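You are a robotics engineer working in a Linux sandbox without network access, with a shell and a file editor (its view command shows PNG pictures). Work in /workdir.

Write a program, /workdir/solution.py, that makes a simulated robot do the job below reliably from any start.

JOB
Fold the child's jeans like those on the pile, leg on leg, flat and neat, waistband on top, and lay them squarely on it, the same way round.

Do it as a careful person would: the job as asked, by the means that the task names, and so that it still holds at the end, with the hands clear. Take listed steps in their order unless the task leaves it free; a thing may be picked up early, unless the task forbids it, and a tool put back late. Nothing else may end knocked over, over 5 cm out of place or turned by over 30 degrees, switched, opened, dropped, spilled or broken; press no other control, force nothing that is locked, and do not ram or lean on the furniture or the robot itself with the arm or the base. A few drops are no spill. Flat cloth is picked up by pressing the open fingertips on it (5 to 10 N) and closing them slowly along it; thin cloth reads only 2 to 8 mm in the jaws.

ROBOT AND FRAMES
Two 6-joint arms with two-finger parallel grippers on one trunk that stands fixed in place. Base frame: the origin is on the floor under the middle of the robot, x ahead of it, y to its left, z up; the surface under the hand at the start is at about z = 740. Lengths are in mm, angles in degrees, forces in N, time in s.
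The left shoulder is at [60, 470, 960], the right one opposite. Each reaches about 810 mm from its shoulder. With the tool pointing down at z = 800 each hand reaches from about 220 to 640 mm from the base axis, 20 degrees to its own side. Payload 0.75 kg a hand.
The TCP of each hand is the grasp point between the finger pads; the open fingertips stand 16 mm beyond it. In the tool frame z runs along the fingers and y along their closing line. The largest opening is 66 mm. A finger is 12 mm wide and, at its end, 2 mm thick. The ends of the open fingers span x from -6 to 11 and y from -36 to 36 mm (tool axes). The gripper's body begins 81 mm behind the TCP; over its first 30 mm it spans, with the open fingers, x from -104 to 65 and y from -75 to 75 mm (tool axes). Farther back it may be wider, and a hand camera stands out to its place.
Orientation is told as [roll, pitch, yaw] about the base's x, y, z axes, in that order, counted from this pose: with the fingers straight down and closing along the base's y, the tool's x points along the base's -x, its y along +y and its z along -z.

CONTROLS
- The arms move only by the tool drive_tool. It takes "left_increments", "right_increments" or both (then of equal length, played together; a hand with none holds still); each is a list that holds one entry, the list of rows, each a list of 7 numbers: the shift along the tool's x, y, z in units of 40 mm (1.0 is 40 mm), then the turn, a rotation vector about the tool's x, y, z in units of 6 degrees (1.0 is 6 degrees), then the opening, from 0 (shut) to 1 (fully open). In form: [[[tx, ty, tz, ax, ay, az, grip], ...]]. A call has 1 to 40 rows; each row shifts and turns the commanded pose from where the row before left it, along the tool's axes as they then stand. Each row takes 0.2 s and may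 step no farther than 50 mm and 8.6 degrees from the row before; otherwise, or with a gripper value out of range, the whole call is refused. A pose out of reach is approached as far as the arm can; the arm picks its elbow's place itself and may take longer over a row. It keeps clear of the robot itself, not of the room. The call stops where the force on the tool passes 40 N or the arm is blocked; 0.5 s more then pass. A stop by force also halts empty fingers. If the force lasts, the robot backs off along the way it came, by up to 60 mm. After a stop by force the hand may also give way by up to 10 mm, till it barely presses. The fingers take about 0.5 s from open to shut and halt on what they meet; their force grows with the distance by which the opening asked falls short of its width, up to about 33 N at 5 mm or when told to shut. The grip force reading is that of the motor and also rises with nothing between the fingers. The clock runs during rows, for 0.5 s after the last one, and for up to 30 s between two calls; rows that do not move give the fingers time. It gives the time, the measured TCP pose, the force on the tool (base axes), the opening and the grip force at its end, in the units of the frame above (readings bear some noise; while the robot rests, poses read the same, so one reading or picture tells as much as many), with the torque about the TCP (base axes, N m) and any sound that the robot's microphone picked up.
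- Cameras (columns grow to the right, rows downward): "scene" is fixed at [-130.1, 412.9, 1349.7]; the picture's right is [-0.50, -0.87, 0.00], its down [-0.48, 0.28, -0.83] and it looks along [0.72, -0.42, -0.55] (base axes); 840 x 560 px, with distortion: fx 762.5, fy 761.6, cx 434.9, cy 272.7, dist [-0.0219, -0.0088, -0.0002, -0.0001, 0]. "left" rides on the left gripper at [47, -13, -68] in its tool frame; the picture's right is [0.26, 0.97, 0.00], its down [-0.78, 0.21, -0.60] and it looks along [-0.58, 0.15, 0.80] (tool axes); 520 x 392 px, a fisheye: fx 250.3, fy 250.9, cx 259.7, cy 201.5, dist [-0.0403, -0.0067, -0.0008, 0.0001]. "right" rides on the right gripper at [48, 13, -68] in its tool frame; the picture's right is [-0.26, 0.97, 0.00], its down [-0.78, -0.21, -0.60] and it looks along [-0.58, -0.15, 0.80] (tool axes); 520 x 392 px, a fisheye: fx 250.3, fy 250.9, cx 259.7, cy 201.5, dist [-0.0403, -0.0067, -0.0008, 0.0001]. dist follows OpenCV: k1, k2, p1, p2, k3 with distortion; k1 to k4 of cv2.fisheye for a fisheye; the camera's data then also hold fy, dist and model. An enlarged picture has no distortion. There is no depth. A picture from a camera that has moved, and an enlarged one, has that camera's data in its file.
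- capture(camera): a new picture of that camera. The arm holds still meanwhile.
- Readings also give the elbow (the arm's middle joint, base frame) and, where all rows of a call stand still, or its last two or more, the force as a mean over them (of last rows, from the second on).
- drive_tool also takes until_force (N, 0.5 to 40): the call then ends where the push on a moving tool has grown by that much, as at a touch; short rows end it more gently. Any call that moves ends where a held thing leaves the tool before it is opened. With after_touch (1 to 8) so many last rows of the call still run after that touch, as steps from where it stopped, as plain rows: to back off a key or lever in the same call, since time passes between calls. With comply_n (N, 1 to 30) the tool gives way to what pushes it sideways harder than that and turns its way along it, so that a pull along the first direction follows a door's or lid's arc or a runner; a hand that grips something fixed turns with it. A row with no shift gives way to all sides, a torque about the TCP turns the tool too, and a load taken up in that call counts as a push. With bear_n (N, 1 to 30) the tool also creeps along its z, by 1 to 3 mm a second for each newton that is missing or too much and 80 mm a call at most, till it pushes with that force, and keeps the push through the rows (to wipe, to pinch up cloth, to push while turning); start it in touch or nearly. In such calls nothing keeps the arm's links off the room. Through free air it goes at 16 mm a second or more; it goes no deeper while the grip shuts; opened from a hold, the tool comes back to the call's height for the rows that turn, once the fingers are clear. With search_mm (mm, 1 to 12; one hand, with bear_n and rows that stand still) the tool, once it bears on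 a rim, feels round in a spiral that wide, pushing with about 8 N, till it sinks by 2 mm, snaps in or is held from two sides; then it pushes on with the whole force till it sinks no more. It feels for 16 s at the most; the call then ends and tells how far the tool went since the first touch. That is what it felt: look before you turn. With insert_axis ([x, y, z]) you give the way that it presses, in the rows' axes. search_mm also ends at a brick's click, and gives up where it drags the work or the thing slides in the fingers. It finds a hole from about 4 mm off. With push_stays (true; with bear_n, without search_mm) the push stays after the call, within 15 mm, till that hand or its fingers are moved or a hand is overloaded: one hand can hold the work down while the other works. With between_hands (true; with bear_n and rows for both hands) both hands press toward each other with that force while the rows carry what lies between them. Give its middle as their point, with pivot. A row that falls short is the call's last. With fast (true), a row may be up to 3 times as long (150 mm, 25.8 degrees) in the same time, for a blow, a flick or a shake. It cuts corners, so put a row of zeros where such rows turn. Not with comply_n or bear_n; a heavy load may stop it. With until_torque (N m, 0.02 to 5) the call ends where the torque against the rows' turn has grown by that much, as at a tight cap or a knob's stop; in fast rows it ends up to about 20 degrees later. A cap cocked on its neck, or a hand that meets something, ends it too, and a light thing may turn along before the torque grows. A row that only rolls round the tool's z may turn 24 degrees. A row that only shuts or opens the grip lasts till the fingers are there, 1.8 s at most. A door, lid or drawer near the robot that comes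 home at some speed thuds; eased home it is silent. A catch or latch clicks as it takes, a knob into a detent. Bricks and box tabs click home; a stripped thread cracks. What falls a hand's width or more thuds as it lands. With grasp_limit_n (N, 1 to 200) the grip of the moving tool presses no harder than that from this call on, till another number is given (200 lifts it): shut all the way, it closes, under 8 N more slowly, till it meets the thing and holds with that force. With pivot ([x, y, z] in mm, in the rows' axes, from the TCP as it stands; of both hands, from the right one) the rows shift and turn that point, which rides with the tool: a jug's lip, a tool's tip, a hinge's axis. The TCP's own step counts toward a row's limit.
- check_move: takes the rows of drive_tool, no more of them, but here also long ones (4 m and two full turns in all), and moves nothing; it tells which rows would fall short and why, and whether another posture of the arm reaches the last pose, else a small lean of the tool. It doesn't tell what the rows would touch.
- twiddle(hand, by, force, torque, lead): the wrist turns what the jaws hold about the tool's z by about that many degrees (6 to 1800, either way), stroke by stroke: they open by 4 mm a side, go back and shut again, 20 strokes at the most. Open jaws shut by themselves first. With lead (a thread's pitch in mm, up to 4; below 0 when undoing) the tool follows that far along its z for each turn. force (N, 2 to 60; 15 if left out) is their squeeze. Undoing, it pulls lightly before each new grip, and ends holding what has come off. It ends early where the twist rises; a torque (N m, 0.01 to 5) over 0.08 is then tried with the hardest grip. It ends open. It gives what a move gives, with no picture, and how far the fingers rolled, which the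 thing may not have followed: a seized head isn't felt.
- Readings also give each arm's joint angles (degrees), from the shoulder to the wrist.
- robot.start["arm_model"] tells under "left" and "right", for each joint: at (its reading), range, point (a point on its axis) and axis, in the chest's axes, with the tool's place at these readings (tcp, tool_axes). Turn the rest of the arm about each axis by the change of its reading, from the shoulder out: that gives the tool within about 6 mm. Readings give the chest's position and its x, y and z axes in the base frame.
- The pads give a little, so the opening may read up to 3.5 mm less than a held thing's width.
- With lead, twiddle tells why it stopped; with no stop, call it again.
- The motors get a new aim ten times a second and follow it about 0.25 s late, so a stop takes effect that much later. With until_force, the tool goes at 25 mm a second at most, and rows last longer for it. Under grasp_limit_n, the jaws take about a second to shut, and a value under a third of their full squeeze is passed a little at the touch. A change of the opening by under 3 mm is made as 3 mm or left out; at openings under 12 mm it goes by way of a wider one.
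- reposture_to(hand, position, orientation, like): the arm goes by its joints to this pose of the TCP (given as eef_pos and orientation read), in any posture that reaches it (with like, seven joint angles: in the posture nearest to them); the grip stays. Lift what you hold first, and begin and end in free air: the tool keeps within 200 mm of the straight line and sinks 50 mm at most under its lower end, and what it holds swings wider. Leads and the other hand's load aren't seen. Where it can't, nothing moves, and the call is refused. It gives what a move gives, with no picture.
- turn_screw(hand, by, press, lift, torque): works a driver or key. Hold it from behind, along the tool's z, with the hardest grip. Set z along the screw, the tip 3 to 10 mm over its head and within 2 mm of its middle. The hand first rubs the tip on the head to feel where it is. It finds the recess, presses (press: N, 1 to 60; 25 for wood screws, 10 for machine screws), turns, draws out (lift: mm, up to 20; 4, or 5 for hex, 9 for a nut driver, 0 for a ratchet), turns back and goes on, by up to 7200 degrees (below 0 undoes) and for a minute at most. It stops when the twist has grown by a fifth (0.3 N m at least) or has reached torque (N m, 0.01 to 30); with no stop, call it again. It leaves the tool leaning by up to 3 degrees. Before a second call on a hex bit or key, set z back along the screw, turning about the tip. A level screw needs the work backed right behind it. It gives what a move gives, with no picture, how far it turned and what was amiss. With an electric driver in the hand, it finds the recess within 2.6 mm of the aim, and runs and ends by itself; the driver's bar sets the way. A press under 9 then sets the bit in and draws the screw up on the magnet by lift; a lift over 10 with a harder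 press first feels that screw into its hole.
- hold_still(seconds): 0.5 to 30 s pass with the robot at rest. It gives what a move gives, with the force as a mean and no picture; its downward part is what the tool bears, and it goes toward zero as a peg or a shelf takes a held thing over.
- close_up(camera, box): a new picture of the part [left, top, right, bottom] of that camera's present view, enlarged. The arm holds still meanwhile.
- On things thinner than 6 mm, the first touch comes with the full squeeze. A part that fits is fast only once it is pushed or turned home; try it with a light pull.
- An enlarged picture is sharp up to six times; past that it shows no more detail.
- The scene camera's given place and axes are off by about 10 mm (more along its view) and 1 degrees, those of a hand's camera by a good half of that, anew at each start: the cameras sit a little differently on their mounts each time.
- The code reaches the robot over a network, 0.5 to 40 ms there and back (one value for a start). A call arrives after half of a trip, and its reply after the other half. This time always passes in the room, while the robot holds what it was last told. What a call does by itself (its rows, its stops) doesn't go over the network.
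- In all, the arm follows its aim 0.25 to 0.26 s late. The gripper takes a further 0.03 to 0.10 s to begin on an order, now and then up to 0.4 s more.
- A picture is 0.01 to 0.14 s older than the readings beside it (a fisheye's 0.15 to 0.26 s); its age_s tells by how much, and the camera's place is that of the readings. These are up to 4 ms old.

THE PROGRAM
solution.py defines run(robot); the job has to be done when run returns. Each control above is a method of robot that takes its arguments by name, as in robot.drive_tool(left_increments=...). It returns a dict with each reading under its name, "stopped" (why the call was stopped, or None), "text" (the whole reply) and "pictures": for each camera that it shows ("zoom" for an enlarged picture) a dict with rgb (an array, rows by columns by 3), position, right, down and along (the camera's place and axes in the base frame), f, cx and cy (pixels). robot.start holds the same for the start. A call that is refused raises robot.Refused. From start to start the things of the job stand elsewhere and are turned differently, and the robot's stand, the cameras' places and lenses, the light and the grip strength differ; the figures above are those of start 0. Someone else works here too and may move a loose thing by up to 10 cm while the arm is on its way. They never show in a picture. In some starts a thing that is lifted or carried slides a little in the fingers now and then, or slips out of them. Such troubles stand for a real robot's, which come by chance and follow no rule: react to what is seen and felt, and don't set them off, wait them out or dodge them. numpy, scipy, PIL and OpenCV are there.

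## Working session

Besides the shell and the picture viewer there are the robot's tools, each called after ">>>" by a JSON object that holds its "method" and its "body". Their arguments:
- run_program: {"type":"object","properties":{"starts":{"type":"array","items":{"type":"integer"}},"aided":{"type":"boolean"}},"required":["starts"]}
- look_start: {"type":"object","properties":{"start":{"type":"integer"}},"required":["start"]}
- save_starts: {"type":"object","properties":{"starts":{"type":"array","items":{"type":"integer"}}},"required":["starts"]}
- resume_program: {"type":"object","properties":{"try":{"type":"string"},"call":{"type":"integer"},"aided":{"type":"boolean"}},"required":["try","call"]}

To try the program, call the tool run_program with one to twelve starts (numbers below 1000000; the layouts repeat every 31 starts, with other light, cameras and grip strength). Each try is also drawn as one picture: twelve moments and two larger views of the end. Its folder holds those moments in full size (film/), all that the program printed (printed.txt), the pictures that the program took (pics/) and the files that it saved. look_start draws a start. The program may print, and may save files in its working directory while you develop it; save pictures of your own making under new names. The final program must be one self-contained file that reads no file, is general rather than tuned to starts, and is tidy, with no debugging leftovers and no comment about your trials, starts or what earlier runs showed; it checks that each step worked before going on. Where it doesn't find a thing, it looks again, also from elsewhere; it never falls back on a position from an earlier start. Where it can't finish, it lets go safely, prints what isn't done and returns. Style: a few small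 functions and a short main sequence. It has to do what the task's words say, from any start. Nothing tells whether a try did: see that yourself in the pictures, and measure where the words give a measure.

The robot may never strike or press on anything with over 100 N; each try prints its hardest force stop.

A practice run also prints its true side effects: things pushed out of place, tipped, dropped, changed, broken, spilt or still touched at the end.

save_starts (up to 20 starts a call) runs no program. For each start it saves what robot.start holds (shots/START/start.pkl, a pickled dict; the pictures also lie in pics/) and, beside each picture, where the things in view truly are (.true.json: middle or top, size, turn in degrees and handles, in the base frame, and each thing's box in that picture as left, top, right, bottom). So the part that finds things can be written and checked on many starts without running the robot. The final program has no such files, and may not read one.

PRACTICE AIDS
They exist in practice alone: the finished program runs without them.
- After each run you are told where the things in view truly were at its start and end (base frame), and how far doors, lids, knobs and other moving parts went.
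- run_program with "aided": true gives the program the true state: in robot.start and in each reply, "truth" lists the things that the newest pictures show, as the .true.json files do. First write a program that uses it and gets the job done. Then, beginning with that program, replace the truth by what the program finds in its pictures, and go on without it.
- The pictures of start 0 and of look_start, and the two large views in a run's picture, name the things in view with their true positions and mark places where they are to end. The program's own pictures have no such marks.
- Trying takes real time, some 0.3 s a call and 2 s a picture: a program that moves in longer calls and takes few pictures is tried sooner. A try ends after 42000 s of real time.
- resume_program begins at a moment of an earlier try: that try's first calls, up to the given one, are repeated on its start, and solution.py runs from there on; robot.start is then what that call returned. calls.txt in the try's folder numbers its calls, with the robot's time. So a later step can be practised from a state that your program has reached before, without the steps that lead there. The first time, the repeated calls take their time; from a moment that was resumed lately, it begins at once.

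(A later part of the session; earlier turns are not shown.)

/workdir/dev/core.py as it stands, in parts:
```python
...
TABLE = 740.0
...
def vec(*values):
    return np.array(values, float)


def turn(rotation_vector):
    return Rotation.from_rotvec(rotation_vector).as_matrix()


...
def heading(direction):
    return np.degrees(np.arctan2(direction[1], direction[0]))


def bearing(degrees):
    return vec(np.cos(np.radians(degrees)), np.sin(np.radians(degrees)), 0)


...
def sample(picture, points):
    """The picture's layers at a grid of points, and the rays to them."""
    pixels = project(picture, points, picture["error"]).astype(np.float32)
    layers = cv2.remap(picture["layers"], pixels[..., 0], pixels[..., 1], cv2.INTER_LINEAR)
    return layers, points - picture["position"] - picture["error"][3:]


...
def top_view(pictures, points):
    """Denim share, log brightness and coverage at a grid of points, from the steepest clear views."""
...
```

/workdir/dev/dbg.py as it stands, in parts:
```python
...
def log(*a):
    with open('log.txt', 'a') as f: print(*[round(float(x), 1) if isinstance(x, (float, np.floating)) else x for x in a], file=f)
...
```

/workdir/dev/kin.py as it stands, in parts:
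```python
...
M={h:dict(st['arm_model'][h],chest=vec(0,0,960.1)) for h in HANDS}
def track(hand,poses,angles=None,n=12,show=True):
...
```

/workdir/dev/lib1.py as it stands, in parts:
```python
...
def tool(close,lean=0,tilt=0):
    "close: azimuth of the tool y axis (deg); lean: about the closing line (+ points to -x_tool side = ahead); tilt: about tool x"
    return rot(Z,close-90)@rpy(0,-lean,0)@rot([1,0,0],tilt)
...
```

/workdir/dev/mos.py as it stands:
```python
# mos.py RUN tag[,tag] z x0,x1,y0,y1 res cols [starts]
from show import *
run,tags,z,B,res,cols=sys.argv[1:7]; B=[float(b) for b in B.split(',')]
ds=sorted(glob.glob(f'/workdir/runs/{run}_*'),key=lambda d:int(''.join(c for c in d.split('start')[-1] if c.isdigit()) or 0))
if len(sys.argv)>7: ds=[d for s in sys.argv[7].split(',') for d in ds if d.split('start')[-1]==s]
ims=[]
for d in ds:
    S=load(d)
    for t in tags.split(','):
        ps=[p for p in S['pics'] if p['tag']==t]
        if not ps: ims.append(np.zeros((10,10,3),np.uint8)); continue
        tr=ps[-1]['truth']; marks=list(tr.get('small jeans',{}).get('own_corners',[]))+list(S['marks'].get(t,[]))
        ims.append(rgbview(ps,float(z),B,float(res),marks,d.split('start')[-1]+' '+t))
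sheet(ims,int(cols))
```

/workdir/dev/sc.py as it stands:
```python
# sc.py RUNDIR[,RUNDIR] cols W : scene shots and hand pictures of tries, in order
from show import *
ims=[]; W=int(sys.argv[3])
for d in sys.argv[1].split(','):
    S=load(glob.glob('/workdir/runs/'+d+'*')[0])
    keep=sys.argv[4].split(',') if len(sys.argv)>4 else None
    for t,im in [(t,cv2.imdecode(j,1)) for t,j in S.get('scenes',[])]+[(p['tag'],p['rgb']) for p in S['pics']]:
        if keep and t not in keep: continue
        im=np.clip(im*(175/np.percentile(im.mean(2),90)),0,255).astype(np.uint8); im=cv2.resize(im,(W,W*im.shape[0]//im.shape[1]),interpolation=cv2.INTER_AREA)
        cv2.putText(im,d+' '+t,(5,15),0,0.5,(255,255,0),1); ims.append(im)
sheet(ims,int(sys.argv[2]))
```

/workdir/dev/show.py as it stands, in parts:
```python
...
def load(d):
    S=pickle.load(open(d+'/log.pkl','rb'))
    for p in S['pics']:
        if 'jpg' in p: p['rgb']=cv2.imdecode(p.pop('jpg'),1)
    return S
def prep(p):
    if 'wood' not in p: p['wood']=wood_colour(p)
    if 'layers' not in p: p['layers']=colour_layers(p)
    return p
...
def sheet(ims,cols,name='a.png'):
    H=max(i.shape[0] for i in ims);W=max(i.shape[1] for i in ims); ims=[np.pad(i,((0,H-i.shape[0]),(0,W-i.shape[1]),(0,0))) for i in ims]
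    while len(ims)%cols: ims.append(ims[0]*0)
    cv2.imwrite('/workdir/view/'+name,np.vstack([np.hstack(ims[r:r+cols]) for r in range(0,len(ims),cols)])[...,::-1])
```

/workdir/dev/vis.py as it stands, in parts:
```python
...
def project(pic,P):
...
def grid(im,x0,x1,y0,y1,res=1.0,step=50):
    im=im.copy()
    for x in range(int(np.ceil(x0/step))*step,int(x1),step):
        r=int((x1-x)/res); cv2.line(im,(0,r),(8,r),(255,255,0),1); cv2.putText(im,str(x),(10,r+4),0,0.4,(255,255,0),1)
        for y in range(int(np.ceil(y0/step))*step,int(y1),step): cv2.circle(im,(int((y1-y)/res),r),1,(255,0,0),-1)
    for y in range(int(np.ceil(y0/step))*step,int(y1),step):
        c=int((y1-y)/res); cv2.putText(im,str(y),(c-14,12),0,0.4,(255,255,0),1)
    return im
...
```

View /workdir/view/a.png

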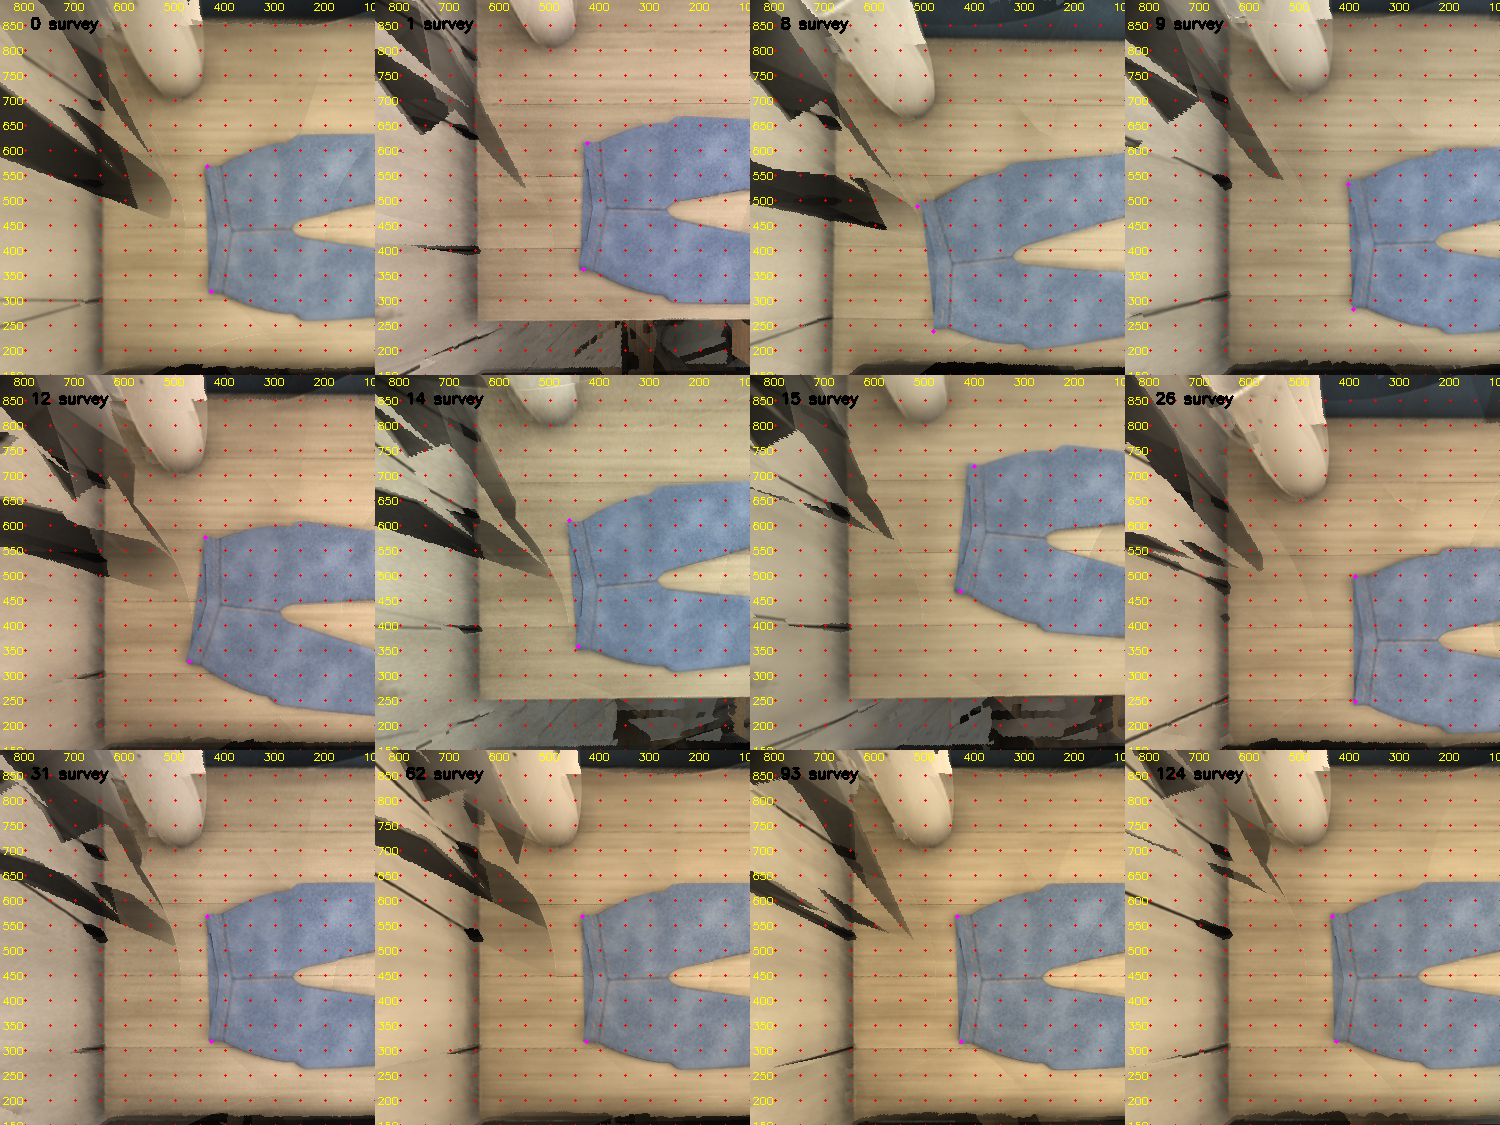

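```bash
cd /workdir/dev; cat kin.py mock.py; cat > edge.py <<'P'
from show import *
for d in sorted(glob.glob('/workdir/runs/016_*')):
    S=load(d); ps=[prep(p) for p in S['pics'] if p['tag']=='survey' and p['hand']=='left']
    ys=np.arange(560,760,2.); P=grid(np.arange(270,560,5),ys,TABLE)
    tot=[]
    for p in ps:
        px=project(p,P,p['error']).astype(np.float32); l,rays=sample(p,P)
        tot.append(np.where(l[...,1]>0,l[...,1],np.nan))
    den,light,cov=top_view(ps,P)
    prof=np.nanmedian(np.where(cov,light,np.nan),axis=0)
    print(d[-8:],ys[np.nanargmin(prof)],np.round(100*(prof[::5]-prof[0])).astype(int))
P
python3 edge.py 2>/dev/null; python3 - <<'P'
import glob,json
for s in range(31):
    T=[t for f in glob.glob(f'/workdir/shots/{s}/pics/*.true.json') for t in json.load(open(f))['things'] if 'jeans' not in t['name']]
    print(s,{t['name']:t.get('centre') for t in T},end='; ')
P
```

```text
from show import *
st=pickle.load(open('/workdir/shots/0/start.pkl','rb'))
M={h:dict(st['arm_model'][h],chest=vec(0,0,960.1)) for h in HANDS}
def track(hand,poses,angles=None,n=12,show=True):
    m=M[hand]; a=vec(*m['at']) if angles is None else vec(*angles); mv=[any(x) for x in m['axis']]; w=vec(200,200,200,1,1,1)
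    tcp,R=joint_motions(m,a,np.zeros(3))[1]; cur=(tcp+R@TIP,R); out=[]
    for tip,ax in poses:
        lo=np.full(7,1e9);hi=-lo; jump=0
        for k in range(1,n+1):
            p=cur[0]+(tip-cur[0])*k/n; Rk=turn(turn_between(cur[1],ax)*k/n)@cur[1]; t=p-Rk@TIP; a0=a.copy()
            for _ in range(8):
                J,(at,held)=joint_motions(m,a,t); miss=np.r_[turn_between(held,Rk),t-at]*w; S=J*w[:,None]
                a[mv]+=np.degrees(np.linalg.solve(S.T@S+20*np.eye(6),S.T@miss))
            lo=np.minimum(lo,a);hi=np.maximum(hi,a); jump=max(jump,np.abs(a-a0).max())
        cur=(tip,ax); bad=[i+1 for i,(r0,r1) in enumerate(m['range']) if mv[i] and (lo[i]<r0 or hi[i]>r1)]
        out.append((a.copy(),bad,np.linalg.norm(miss)))
        if show: print(tip.round(),a[mv].round(),'BAD' if bad else '',bad or '','miss %.0f jump %.0f'%(np.linalg.norm(miss),jump))
    return out
if __name__=='__main__':
  for side in(90,-90):
    for tilt in (55,):
      print('side',side,'tilt',tilt)
      T=lambda hd,t=tilt:tool(hd+side,t,hd)
      track('right',[(vec(350,0,900),tool(28+side,20,28)),(vec(350,110,780),T(28)),(vec(390,130,770),T(28)),(vec(395,50,800),T(50)),(vec(400,-50,810),T(68)),(vec(410,-150,830),T(80)),(vec(420,-250,850),T(87)),(vec(424,-438,815),T(90,65)),(vec(480,-425,815),T(118,65)),(vec(590,-430,815),T(65,65)),(vec(360,-360,815),T(102,65))])
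# kinematic dry run of solution.py: vision stubbed from truth; checks code paths and joint ranges.  mock.py START px py dir
import sys,os; sys.path.insert(0,'/workdir'); os.makedirs('/tmp/mock',exist_ok=True); os.chdir('/tmp/mock')
import numpy as np, pickle, json, glob, cv2, solution as S
from scipy.spatial.transform import Rotation
from solution import *
def one(s,pl):
    if os.path.exists('log.txt'): os.remove('log.txt')
    start=pickle.load(open(f'/workdir/shots/{s}/start.pkl','rb'))
    K=[t for f in glob.glob(f'/workdir/shots/{s}/pics/*.true.json') for t in json.load(open(f))['things'] if t['name']=='small jeans'][0]
    K=np.array(K['own_corners'])*[1,1,0]; O=(K[2]+K[3])/2; az=heading((K[0]+K[1])/2-O); bad=[]
    def poly(P,O,az):
        g=grid(np.arange(-10,660,2.5),np.arange(-200,200,2.5),0).reshape(-1,3); g=g[[cv2.pointPolygonTest(np.float32(P),tuple(q[:2]),False)>=0 for q in g]]
        return O+g[:,:2]@[bearing(az),bearing(az+90)]
    half=[(0,0),(0,125),(190,180),(644,187),(644,82),(175,0)]
    class R:
        Refused=Exception
        def __init__(r):
            r.start=start; r.rep=dict(start); r.M={h:dict(start['arm_model'][h],chest=vec(*start['chest position'])) for h in HANDS}
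            r.a={h:vec(*start[h+'_joint angles']) for h in HANDS}; r.p={h:joint_motions(r.M[h],r.a[h],np.zeros(3))[1] for h in HANDS}
        def drive_tool(r,**kw):
            for h in HANDS:
                for row in kw.get(h+'_increments',[[]])[0]:
                    p,A=r.p[h]; row=np.array(row); p=p+A@row[:3]*40; A=turn(A@np.radians(row[3:6]*6))@A; r.p[h]=p,A; a=r.a[h]; m=r.M[h]; mv=[any(x) for x in m['axis']]; w=vec(200,200,200,1,1,1)
                    for _ in range(5):
                        J,(at,held)=joint_motions(m,a,p); miss=np.r_[turn_between(held,A),p-at]*w; Q=J*w[:,None]; a[mv]+=np.degrees(np.linalg.solve(Q.T@Q+20*np.eye(6),Q.T@miss))
                    b=[f'J{i+1}={a[i]:.0f}' for i,(lo,hi) in enumerate(m['range']) if mv[i] and not lo+3<a[i]<hi-3]
                    if b or np.linalg.norm(miss)>3: bad.append((S.SAVE.get('tag'),h[0],b,p.round().astype(int).tolist()))
                    r.rep.update({h+'_eef_pos':p.tolist(),h+'_orientation':Rotation.from_matrix(A@FINGERS_DOWN).as_euler('xyz',degrees=True).tolist(),h+'_joint angles':a.tolist(),h+'_width':max(4,66*row[6]),h+'_wrist_force':[0,0,10]})
            r.rep.update(stopped=None,text='',t=r.rep['t']+0.5+0.2*len(next(v for k,v in kw.items() if 'incr' in k)[0])); return dict(r.rep)
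    Arms.picture=lambda self,h:dict(hand=h)
    S.calibrate=lambda p:({h:np.zeros(12) for h in HANDS},np.zeros(3)); S.edge_miss=lambda *a:0; S.scene=lambda *a:0
    pile=Outline(poly([(0,-85),(0,85),(226,85),(226,-85)],vec(*pl[:2],0)-113*bearing(pl[2]),pl[2]),pl[2]); S.find_pile=lambda *a:pile
    S.denim_patches=lambda *a,**k:[pile.points]
    def cloth(*a):
        t=S.SAVE['tag']
        if t in('survey','pile') and not cloth.__dict__.get('n'): cloth.n=1; return poly(half[1:]+[(u,-v) for u,v in half[-2:0:-1]],O,az)
        if t=='strip': return poly([(u,-max(v,14)) for u,v in half],O,az)
        if t=='doubled': return poly([(0,-14),(0,-125),(190,-180),(475,-184),(475,-58),(175,-14)],vec(485,468,0),-90)
        return poly([(243,-14),(243,-181),(475,-184),(475,-14)],vec(485,468,0),-90)
    S.cloth_points=cloth
    S.run(R()); L=open('log.txt').read()
    if 'Traceback' in L: print(L[L.index('Traceback'):][-900:])
    seen=set(); print(s,pl,'t',[l for l in L.split('\n') if ' t=' in l][-1].split()[1],[b for b in bad if not((b[0],b[1]) in seen or seen.add((b[0],b[1])))])
for s,pl in {20:(458,-351,12),27:(440,-350,7),11:(557,-367,-10),0:(424,-385,0),1:(611,-384,-25),4:(432,-312,27),8:(351,-308,12),9:(400,-358,-20),12:(478,-403,22),14:(496,-405,-28),15:(557,-367,-10),26:(378,-348,16),29:(377,-412,-1),30:(455,-378,28),21:(365,-355,7)}.items(): one(s,pl)
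6_start0 652.0 [  0  -1  -1  -2  -2  -2  -3  -7 -12 -47 -36 -20  -8  -3   0   4   7   7   7   8]
6_start1 650.0 [  0  -1  -2  -3  -1   0   0  -6  -8 -41 -36 -22  -7  -1   1   4   8   9  10  11]
_start12 646.0 [  0  -1  -1  -1  -2  -3  -5  -9 -20 -47 -34 -19  -7  -2   2   5   8   9  10  10]
start124 648.0 [  0   0  -1  -2  -2  -2  -3  -8 -13 -50 -36 -17  -4   1   5   9  12  13  14  15]
_start14 650.0 [  0  -2  -1  -2  -1  -2  -4  -8 -14 -44 -32 -19  -6  -2   2   6   8   9   9  11]
_start15 658.0 [  0  -1  -2  -2  -3  -3  -4  -5  -9 -15 -43 -32 -18  -6   0   3   8   9   9  11]
_start26 648.0 [  0  -1   0   0  -1  -2  -4 -10 -15 -51 -37 -16  -5  -1   5  10  13  14  14  14]
_start31 646.0 [  0  -1  -2  -2  -2  -3  -5 -10 -17 -45 -32 -19  -7  -4   0   4   7   7   8   9]
_start62 646.0 [  0  -1  -2  -1  -2  -3  -4  -9 -16 -48 -32 -13  -1   3   8  12  14  15  16  16]
6_start8 688.0 [  0   0  -1  -1  -2  -3  -2  -3  -3  -3  -4  -8 -13 -40 -26 -11   0   4   8  12]
6_start9 648.0 [  0   0   0  -1  -1  -1  -3  -8 -15 -48 -32 -13   0   3   7  11  14  14  15  17]
_start93 648.0 [  0   0  -1  -1  -1  -1  -3  -7 -11 -52 -40 -20  -8  -2   1   6  10  11  12  13]
0 {}; 1 {}; 2 {}; 3 {}; 4 {}; 5 {'pitcher': [753.0, 510.0, 825.0]}; 6 {'pitcher': [703.0, 510.0, 825.0]}; 7 {'pitcher': [753.0, 510.0, 825.0]}; 8 {'pitcher': [703.0, 560.0, 825.0]}; 9 {'pitcher': [753.0, 510.0, 825.0]}; 10 {}; 11 {}; 12 {}; 13 {}; 14 {}; 15 {}; 16 {'pitcher': [753.0, 510.0, 825.0]}; 17 {}; 18 {}; 19 {}; 20 {}; 21 {'pitcher': [703.0, 560.0, 825.0]}; 22 {}; 23 {'pitcher': [703.0, 510.0, 825.0]}; 24 {}; 25 {}; 26 {'pitcher': [703.0, 510.0, 825.0]}; 27 {}; 28 {'pitcher': [753.0, 510.0, 825.0]}; 29 {}; 30 {}; 
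```

```bash
cd /workdir/dev
cat > ev3.py <<'P'
from show import *
S=load('/workdir/runs/019_start93'); ims=[]
for tg,e,o in (('waist',vec(376,430,742),89.6),('hem',vec(317,-164.5,742),-90.4),('scoop',vec(375,-40,742),-89.7)):
  ps=[p for p in S['pics'] if p['tag']==tg]
  for p in ps[:4]:
    prep(p); im=np.clip(p['rgb']*(170/np.percentile(p['rgb'].mean(2),90)),0,255).astype(np.uint8); im=cv2.resize(im,None,fx=2,fy=2,interpolation=cv2.INTER_CUBIC)
    def dot(q,c,r=2):
        u,v=project(p,q,p['error'])*2; cv2.circle(im,(int(u),int(v)),r,c,-1)
    for s in range(-60,61,10): dot(e+s*bearing(o+90),(255,0,0))
    for s in range(-30,31,10): dot(e+26*bearing(o+(90 if tg=='waist' else -90))+s*bearing(o),(0,255,0))
    tip,ax=p['tip']
    for sg in(-1,1): dot(tip+sg*33*ax[:,1],(255,255,0),3)
    ims.append(cv2.resize(im[150:760,100:940],None,fx=.57,fy=.57,interpolation=cv2.INTER_AREA))
sheet(ims,4)
P
python3 ev3.py
```

```text
(no output)
```

View /workdir/view/a.png

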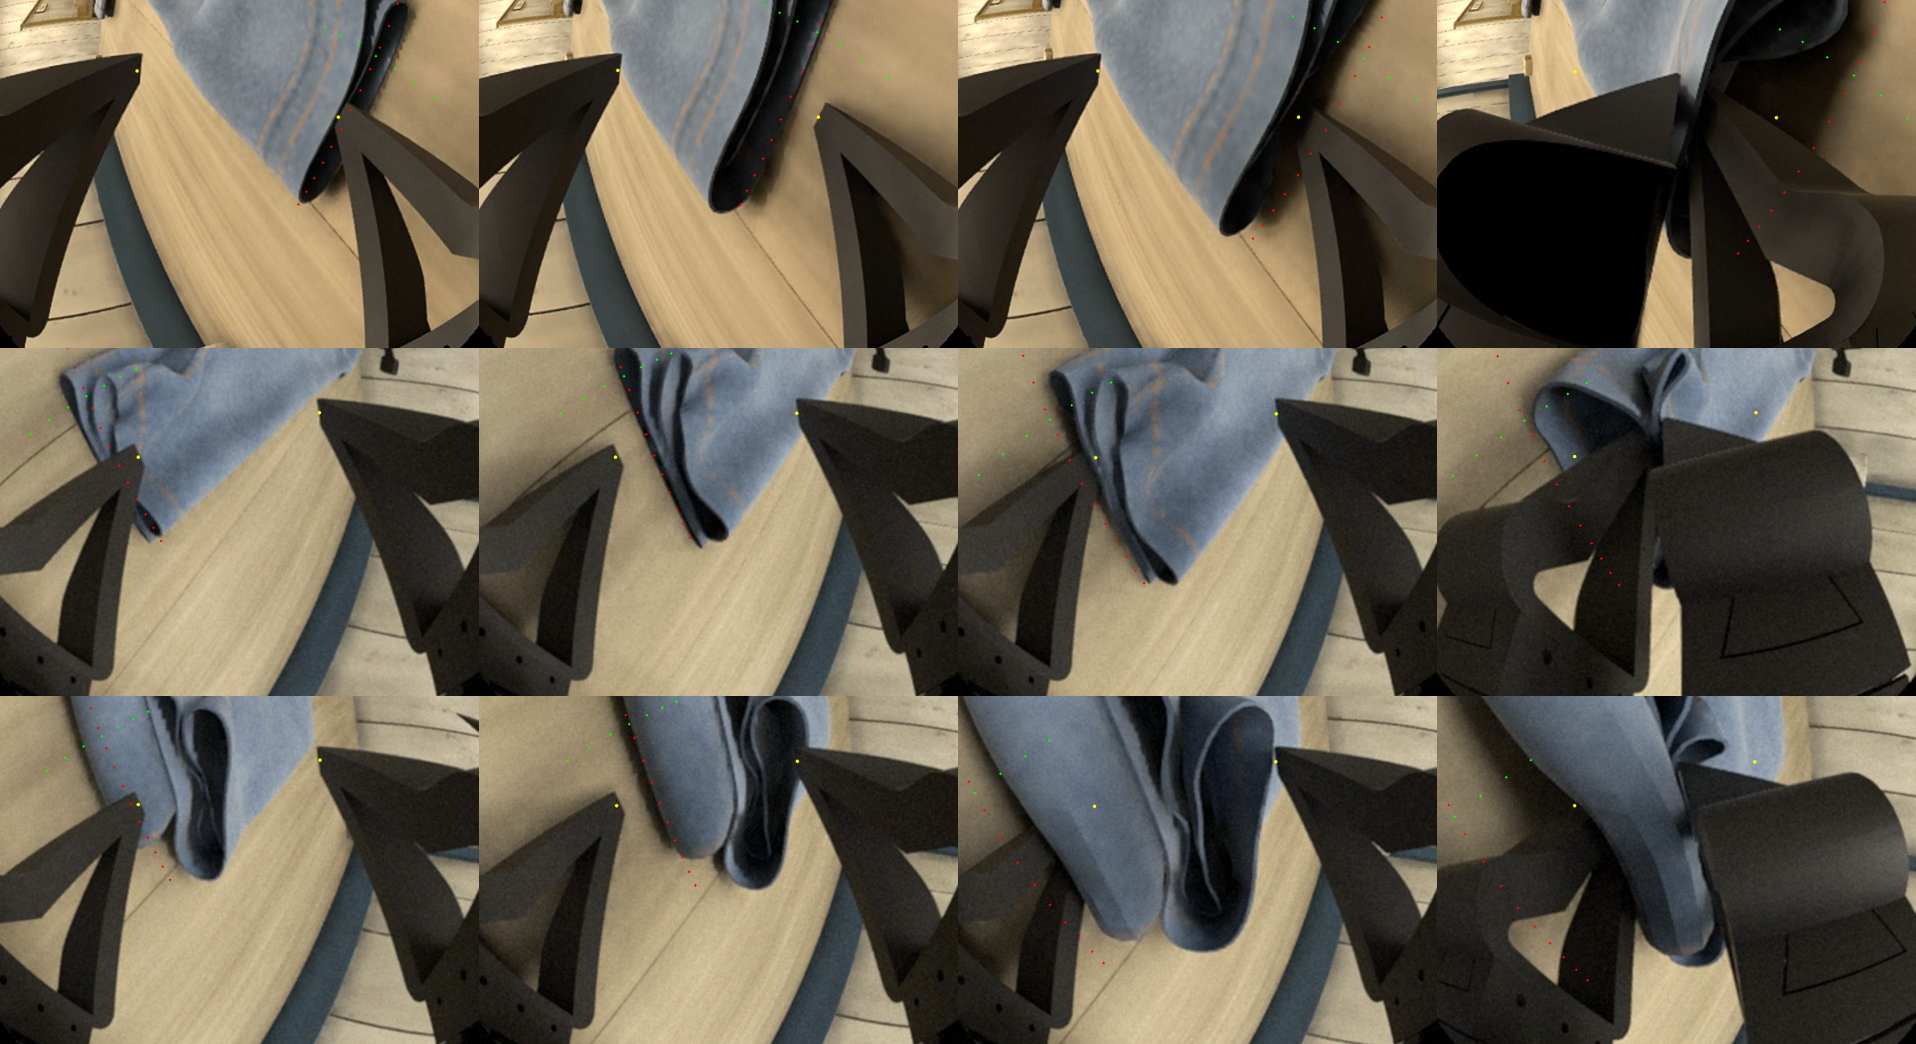

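```bash
cd /workdir/dev; cat > t1.py <<'P'
from kin import *
print(M['left']['range'], M['left']['at'], M['right']['range'])
def sc(hand,d,l): return tool(d+(90 if hand=='left' else -90),l,d)
for x,y,sw in ((300,492,-25),(300,492,-35),(338,502,-33),(330,459,28),(363,462,30),(416,497,30),(290,393,0),(434,461,30),(531,423,0)):
    print('--',x,y,sw); d=-90+sw
    up=turn(np.radians(90)*bearing(0))@sc('left',d,90)
    if up[2,2]>0: up=turn(np.radians(-90)*bearing(0))@sc('left',d,90)
    track('left',[(vec(x,y,880),sc('left',d,35)),(vec(x,y,768),sc('left',d,59)),(vec(x,y-30,770),sc('left',d,59)),(vec(x,y,780),up),(vec(x,580,780),up),(vec(400,340,780),up),(vec(400,20,780),up)])
P
python3 t1.py
```

```text
[[-175.0, 175.0], [-104.0, 70.0], [0.0, 0.0], [2.0, 178.0], [-175.0, 175.0], [-105.0, 126.0], [-175.0, 175.0]] [23.07, -8.9, 0.0, 109.42, 0.02, 80.07, 22.94] [[-175.0, 175.0], [-104.0, 70.0], [0.0, 0.0], [2.0, 178.0], [-175.0, 175.0], [-105.0, 126.0], [-175.0, 175.0]]
-- 300 492 -25
[300. 492. 880.] [-24.   7. 123.  22.  79. -60.]   miss 0 jump 8
[300. 492. 768.] [-30.  41. 113.  29.  81. -75.]   miss 0 jump 3
[300. 462. 770.] [-26.  39. 117.  33.  79. -75.]   miss 0 jump 0
[300. 492. 780.] [ -4.  21. 124.  -2.  60.  -3.]   miss 0 jump 7
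[300. 580. 780.] [-18.  23. 120.  -9.  61. -12.]   miss 0 jump 1
[400. 340. 780.] [17. 36. 94.  7. 74. 13.]   miss 0 jump 4
[400.  20. 780.] [ 46.  96. -25.  20. 126.  55.] BAD [2, 4] miss 22 jump 36
-- 300 492 -35
[300. 492. 880.] [-21.   9. 121.  19.  81. -64.]   miss 0 jump 8
[300. 492. 768.] [-26.  42. 109.  24.  85. -77.]   miss 0 jump 3
[300. 462. 770.] [-22.  41. 112.  28.  82. -76.]   miss 0 jump 0
[300. 492. 780.] [ -3.  28. 117.  -2.  71.  -2.]   miss 0 jump 7
[300. 580. 780.] [-17.  29. 113. -10.  72. -11.]   miss 0 jump 1
[400. 340. 780.] [16. 43. 85.  9. 86. 12.]   miss 0 jump 4
[400.  20. 780.] [  44.  153. -137.   38.  181.   82.] BAD [2, 4, 6] miss 43 jump 161
-- 338 502 -33
[338. 502. 880.] [-21.  14. 112.  20.  83. -62.]   miss 0 jump 8
[338. 502. 768.] [-26.  46. 100.  26.  89. -73.]   miss 0 jump 3
[338. 472. 770.] [-22.  44. 104.  29.  87. -72.]   miss 0 jump 0
[338. 502. 780.] [ -5.  31. 109.  -3.  73.  -3.]   miss 0 jump 6
[338. 580. 780.] [-15.  32. 105.  -9.  75. -11.]   miss 0 jump 1
[400. 340. 780.] [16. 41. 87.  9. 84. 12.]   miss 0 jump 3
[400.  20. 780.] [ 44. 124. -81.  31. 155.  68.] BAD [2, 4, 6] miss 41 jump 159
-- 330 459 28
[330. 459. 880.] [-25.  -7. 141.  45.  54. -27.]   miss 0 jump 6
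[330. 459. 768.] [-40.  33. 142.  75.  60. -84.]   miss 0 jump 5
[330. 429. 770.] [-34.  33. 145.  83.  59. -87.]   miss 0 jump 1
[330. 459. 780.] [   4.    3.  158.  191.    9. -187.] BAD [5, 7] miss 0 jump 39
[330. 580. 780.] [ -33.    7.  152.  100.   15. -130.] BAD [5, 7] miss 0 jump 10
[400. 340. 780.] [  28.   14.  137.  284.   13. -259.] BAD [5, 7] miss 0 jump 24
[400.  20. 780.] [  62.   45.   76.  327.   49. -278.] BAD [5, 7] miss 0 jump 8
-- 363 462 30
[363. 462. 880.] [-22.  -3. 136.  46.  52. -24.]   miss 0 jump 5
[363. 462. 768.] [-36.  34. 137.  79.  60. -80.]   miss 0 jump 5
[363. 432. 770.] [-30.  33. 141.  86.  59. -83.]   miss 0 jump 1
[363. 462. 780.] [   2.    7.  153.  187.   10. -185.] BAD [5, 7] miss 0 jump 35
[363. 580. 780.] [ -29.   10.  147.  106.   15. -132.] BAD [5, 7] miss 0 jump 8
[400. 340. 780.] [  29.   14.  139.  271.   14. -245.] BAD [5, 7] miss 0 jump 18
[400.  20. 780.] [  62.   45.   77.  324.   49. -275.] BAD [5, 7] miss 0 jump 9
-- 416 497 30
[416. 497. 880.] [-25.   7. 123.  44.  55. -22.]   miss 0 jump 4
[416. 497. 768.] [-35.  37. 124.  74.  63. -69.]   miss 0 jump 4
[416. 467. 770.] [-31.  36. 128.  79.  61. -71.]   miss 0 jump 0
[416. 497. 780.] [  -6.   13.  142.  146.    5. -151.]   miss 0 jump 40
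[416. 580. 780.] [ -24.   15.  137.   91.   12. -112.]   miss 0 jump 7
[400. 340. 780.] [  29.   14.  139.  271.   14. -245.] BAD [5, 7] miss 0 jump 24
[400.  20. 780.] [  62.   45.   77.  324.   49. -275.] BAD [5, 7] miss 0 jump 9
-- 290 393 0
[290. 393. 880.] [-11.  -7. 141.  40.  61. -36.]   miss 0 jump 6
[290. 393. 768.] [-25.  34. 138.  61.  63. -82.]   miss 0 jump 4
[290. 363. 770.] [-18.  33. 141.  68.  61. -83.]   miss 0 jump 1
[290. 393. 780.] [ 18.   6. 143.   0.  31.  18.]   miss 0 jump 13
[290. 580. 780.] [-25.   7. 140.  -0.  32. -25.]   miss 0 jump 4
[400. 340. 780.] [ 21.  21. 116.   0.  42.  21.]   miss 0 jump 5
[400.  20. 780.] [53. 55. 52.  0. 73. 53.]   miss 0 jump 10
-- 434 461 30
[434. 461. 880.] [-18.   8. 122.  46.  52. -17.]   miss 0 jump 5
[434. 461. 768.] [-28.  37. 125.  81.  60. -69.]   miss 0 jump 5
[434. 431. 770.] [-23.  36. 128.  86.  59. -71.]   miss 0 jump 0
[434. 461. 780.] [   2.   14.  139.  196.    3. -195.] BAD [5, 7] miss 1 jump 86
[434. 580. 780.] [ -22.   17.  134.   84.   11. -103.] BAD [5, 7] miss 0 jump 20
[400. 340. 780.] [  29.   14.  139.  271.   14. -245.] BAD [5, 7] miss 0 jump 28
[400.  20. 780.] [  62.   45.   77.  324.   49. -275.] BAD [5, 7] miss 0 jump 9
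-- 531 423 0
[531. 423. 880.] [ -9.  32.  83.  36.  75. -22.]   miss 0 jump 5
[531. 423. 768.] [-16.  54.  80.  57.  79. -45.]   miss 0 jump 2
[531. 393. 770.] [-13.  53.  82.  59.  77. -45.]   miss 0 jump 0
[531. 423. 780.] [ 6. 37. 87.  0. 56.  6.]   miss 0 jump 6
[531. 580. 780.] [-13.  39.  84.  -0.  57. -13.]   miss 0 jump 2
[400. 340. 780.] [ 21.  21. 116.   0.  42.  21.]   miss 0 jump 5
[400.  20. 780.] [53. 55. 52.  0. 73. 53.]   miss 0 jump 10
```

```bash
cd /workdir/dev; python3 mos.py 016 strip 752 170,640,-300,560 1.4 3; python3 - <<'P'
from show import *
for d in sorted(glob.glob('/workdir/runs/016_*')):
    S=load(d); ps=[p for p in S['pics'] if p['tag']=='strip']
    K0=np.array(S['pics'][3]['truth']['small jeans']['own_corners']); K=np.array(ps[-1]['truth']['small jeans']['own_corners'])
    O=(K0[2]+K0[3])/2; az=heading((K0[0]+K0[1])/2-O); f=lambda q:np.round([q@bearing(az),q@bearing(az+90),q[2]]).astype(int)
    print(d[-8:],'hem top-bottom',f(K[1]-K[0]),'waist',f(K[2]-K[3]),'moved',f(K[0]-K0[0]),f(K[3]-K0[3]),{k:v for k,v in S['C'].items() if k in('hip_u','hip_depth','corner_depth')}, [l.strip() for l in open(d+'/log.txt') if ' held ' in l][:2])
P
```

```text
6_start0 hem top-bottom [-14  17  12] waist [11 -7 25] moved [-2 -3 -1] [-1  7 -3] {'hip_u': 90, 'hip_depth': 25, 'corner_depth': 32} ['> left held 90.1 129.3 slant 18', '> right held 616.2 170.0 slant -45']
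6_start1 hem top-bottom [-16  22  10] waist [ 7 -8 22] moved [-2 -3  0] [-1  3 -3] {'hip_u': 90, 'hip_depth': 25, 'corner_depth': 32} ['> left held 89.6 130.8 slant 18', '> right held 621.0 164.7 slant -45']
_start12 hem top-bottom [-12  13  16] waist [  8 -18  19] moved [-5 -2 -1] [-2 10 -3] {'hip_u': 90, 'hip_depth': 25, 'corner_depth': 32} ['> left held 89.1 134.1 slant 18', '> right held 620.9 162.7 slant -45']
start124 hem top-bottom [-15  12  13] waist [  7 -11  22] moved [-2 -4 -1] [-1  7 -3] {'hip_u': 90, 'hip_depth': 25, 'corner_depth': 26} ['> left held 88.5 130.8 slant 18', '> right held 627.1 169.2 slant -45']
_start14 hem top-bottom [-50  38  27] waist [  9 -25  11] moved [ -3 -11   0] [ 0 11 -3] {'hip_u': 90, 'hip_depth': 25, 'corner_depth': 32} ['> left held 89.8 129.9 slant 18', '> right held 613.1 169.4 slant -60']
_start15 hem top-bottom [-5 22 20] waist [ 13 -23  19] moved [ -4 -14  -1] [-1 12 -3] {'hip_u': 90, 'hip_depth': 25, 'corner_depth': 32} ['> left held 89.9 135.1 slant 53', '> right held 618.0 172.2 slant -45']
_start26 hem top-bottom [-14   5  19] waist [ 15 -17  21] moved [-2 -2 -1] [-1  4 -3] {'hip_u': 90, 'hip_depth': 25, 'corner_depth': 32} ['> left held 90.7 128.0 slant 18', '> right held 619.8 164.7 slant -45']
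_start31 hem top-bottom [-14  21   9] waist [ 9 -4 23] moved [-3 -2 -1] [-2  6 -3] {'hip_u': 70, 'hip_depth': 25, 'corner_depth': 32} ['> left held 68.9 121.2 slant 18', '> right held 618.4 165.2 slant -45']
_start62 hem top-bottom [-16  23   8] waist [10 -3 26] moved [-1 -2  0] [-1  4 -3] {'hip_u': 90, 'hip_depth': 25, 'corner_depth': 32} ['> left held 89.7 130.8 slant 18', '> right held 611.9 170.7 slant -45']
6_start8 hem top-bottom [-7 19 14] waist [ 11 -17  18] moved [-1 -4 -1] [-1  4 -3] {'hip_u': 90, 'hip_depth': 25, 'corner_depth': 32} ['> left held 90.2 131.9 slant 18', '> right held 624.3 170.8 slant -45']
6_start9 hem top-bottom [-16  21  16] waist [11 -6 24] moved [-2 -3 -1] [-2  5 -3] {'hip_u': 90, 'hip_depth': 25, 'corner_depth': 32} ['> left held 90.3 128.1 slant 18', '> right held 617.0 163.4 slant -45']
_start93 hem top-bottom [-16  21  14] waist [ 15 -17  19] moved [-2 -3  0] [-1  9 -3] {'hip_u': 105, 'hip_depth': 25, 'corner_depth': 32} ['> left held 104.0 136.3 slant 18', '> right held 616.0 169.6 slant -45']
```

View /workdir/view/a.png

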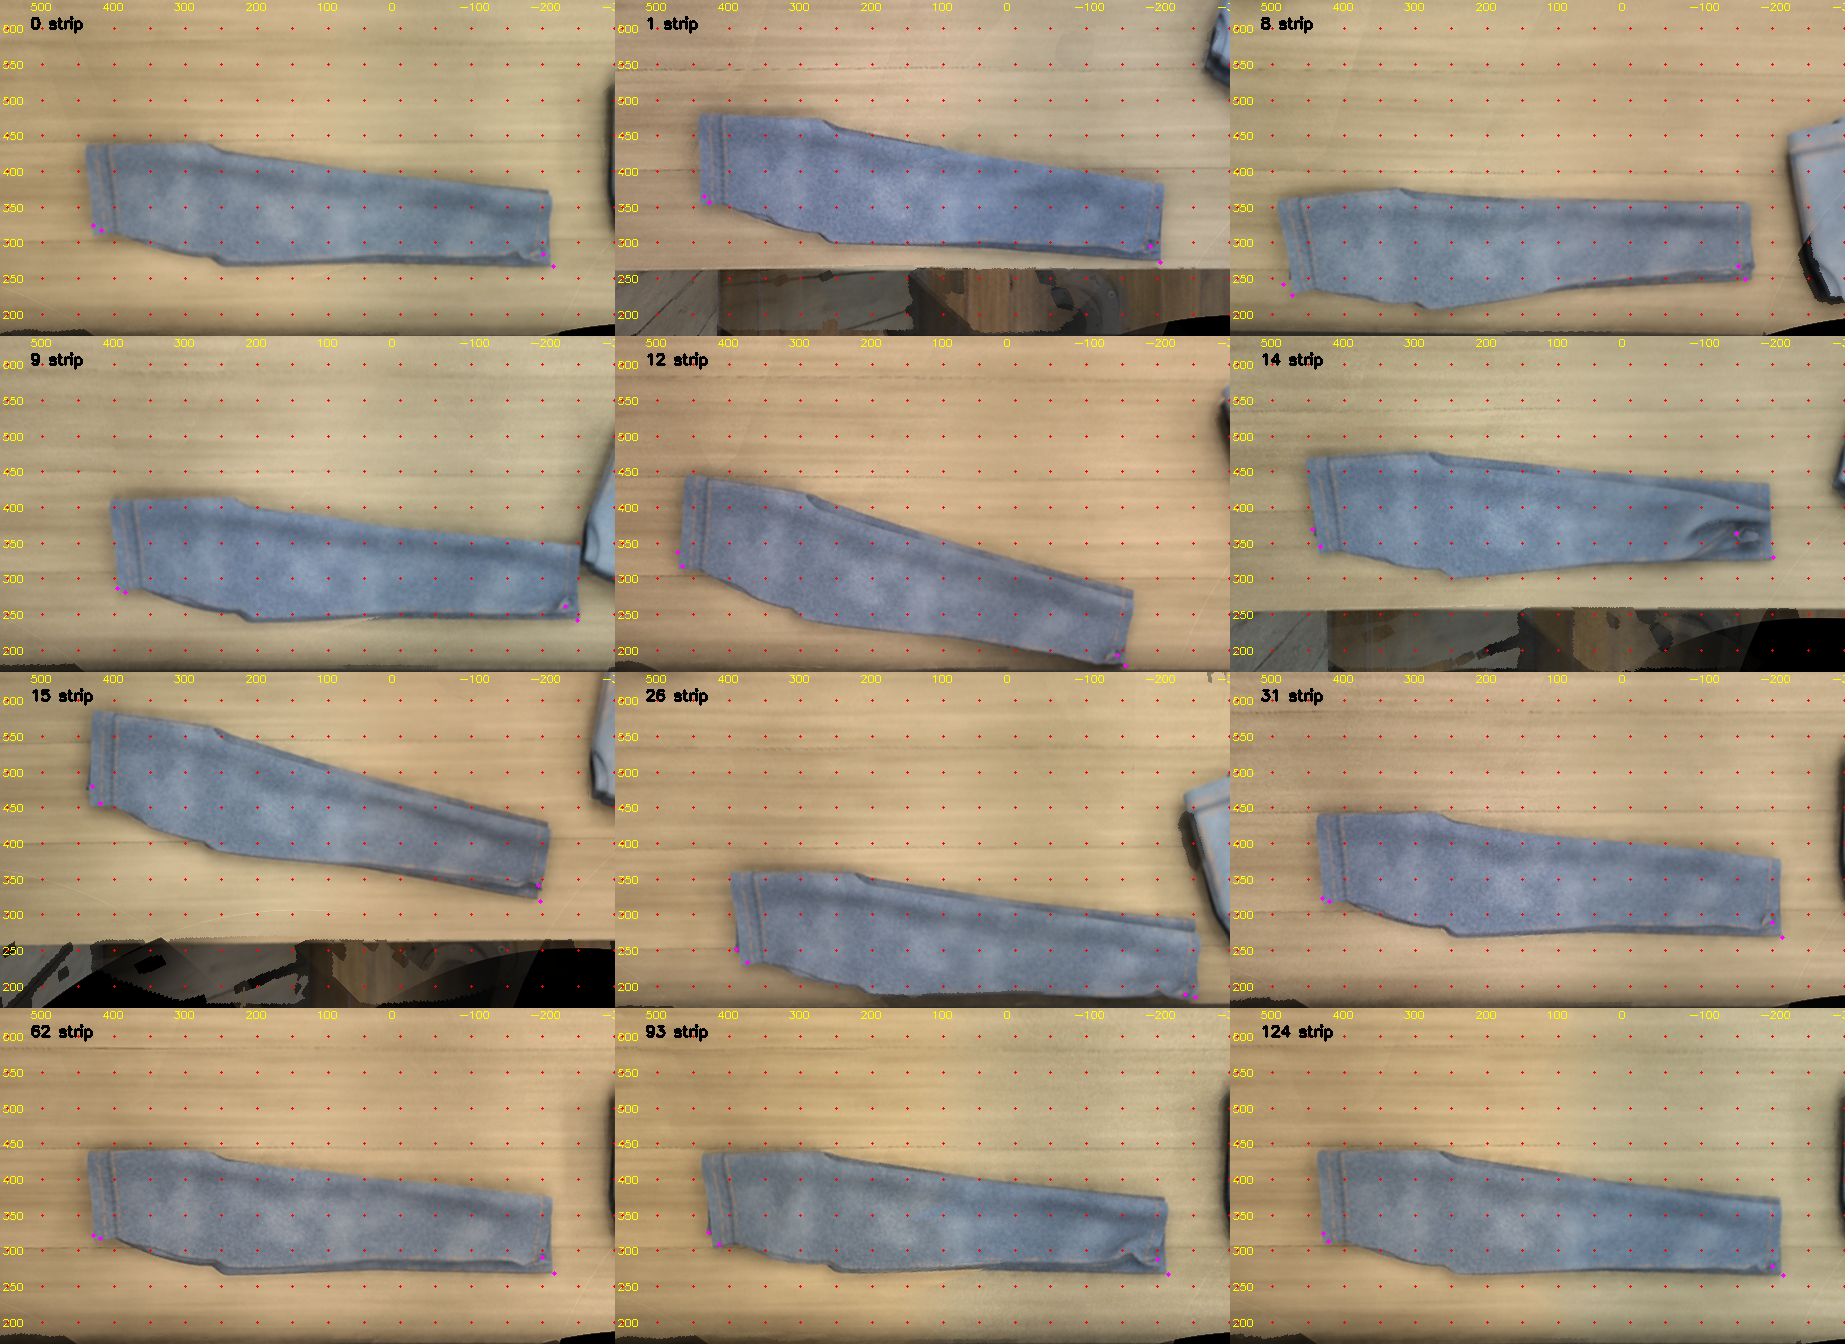

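```bash
cd /workdir/dev; python3 sc.py 019_start93 4 480 doubled,fold2,fold3,packet,heldL,carry,lay,release,end,side
```

```text
(no output)
```

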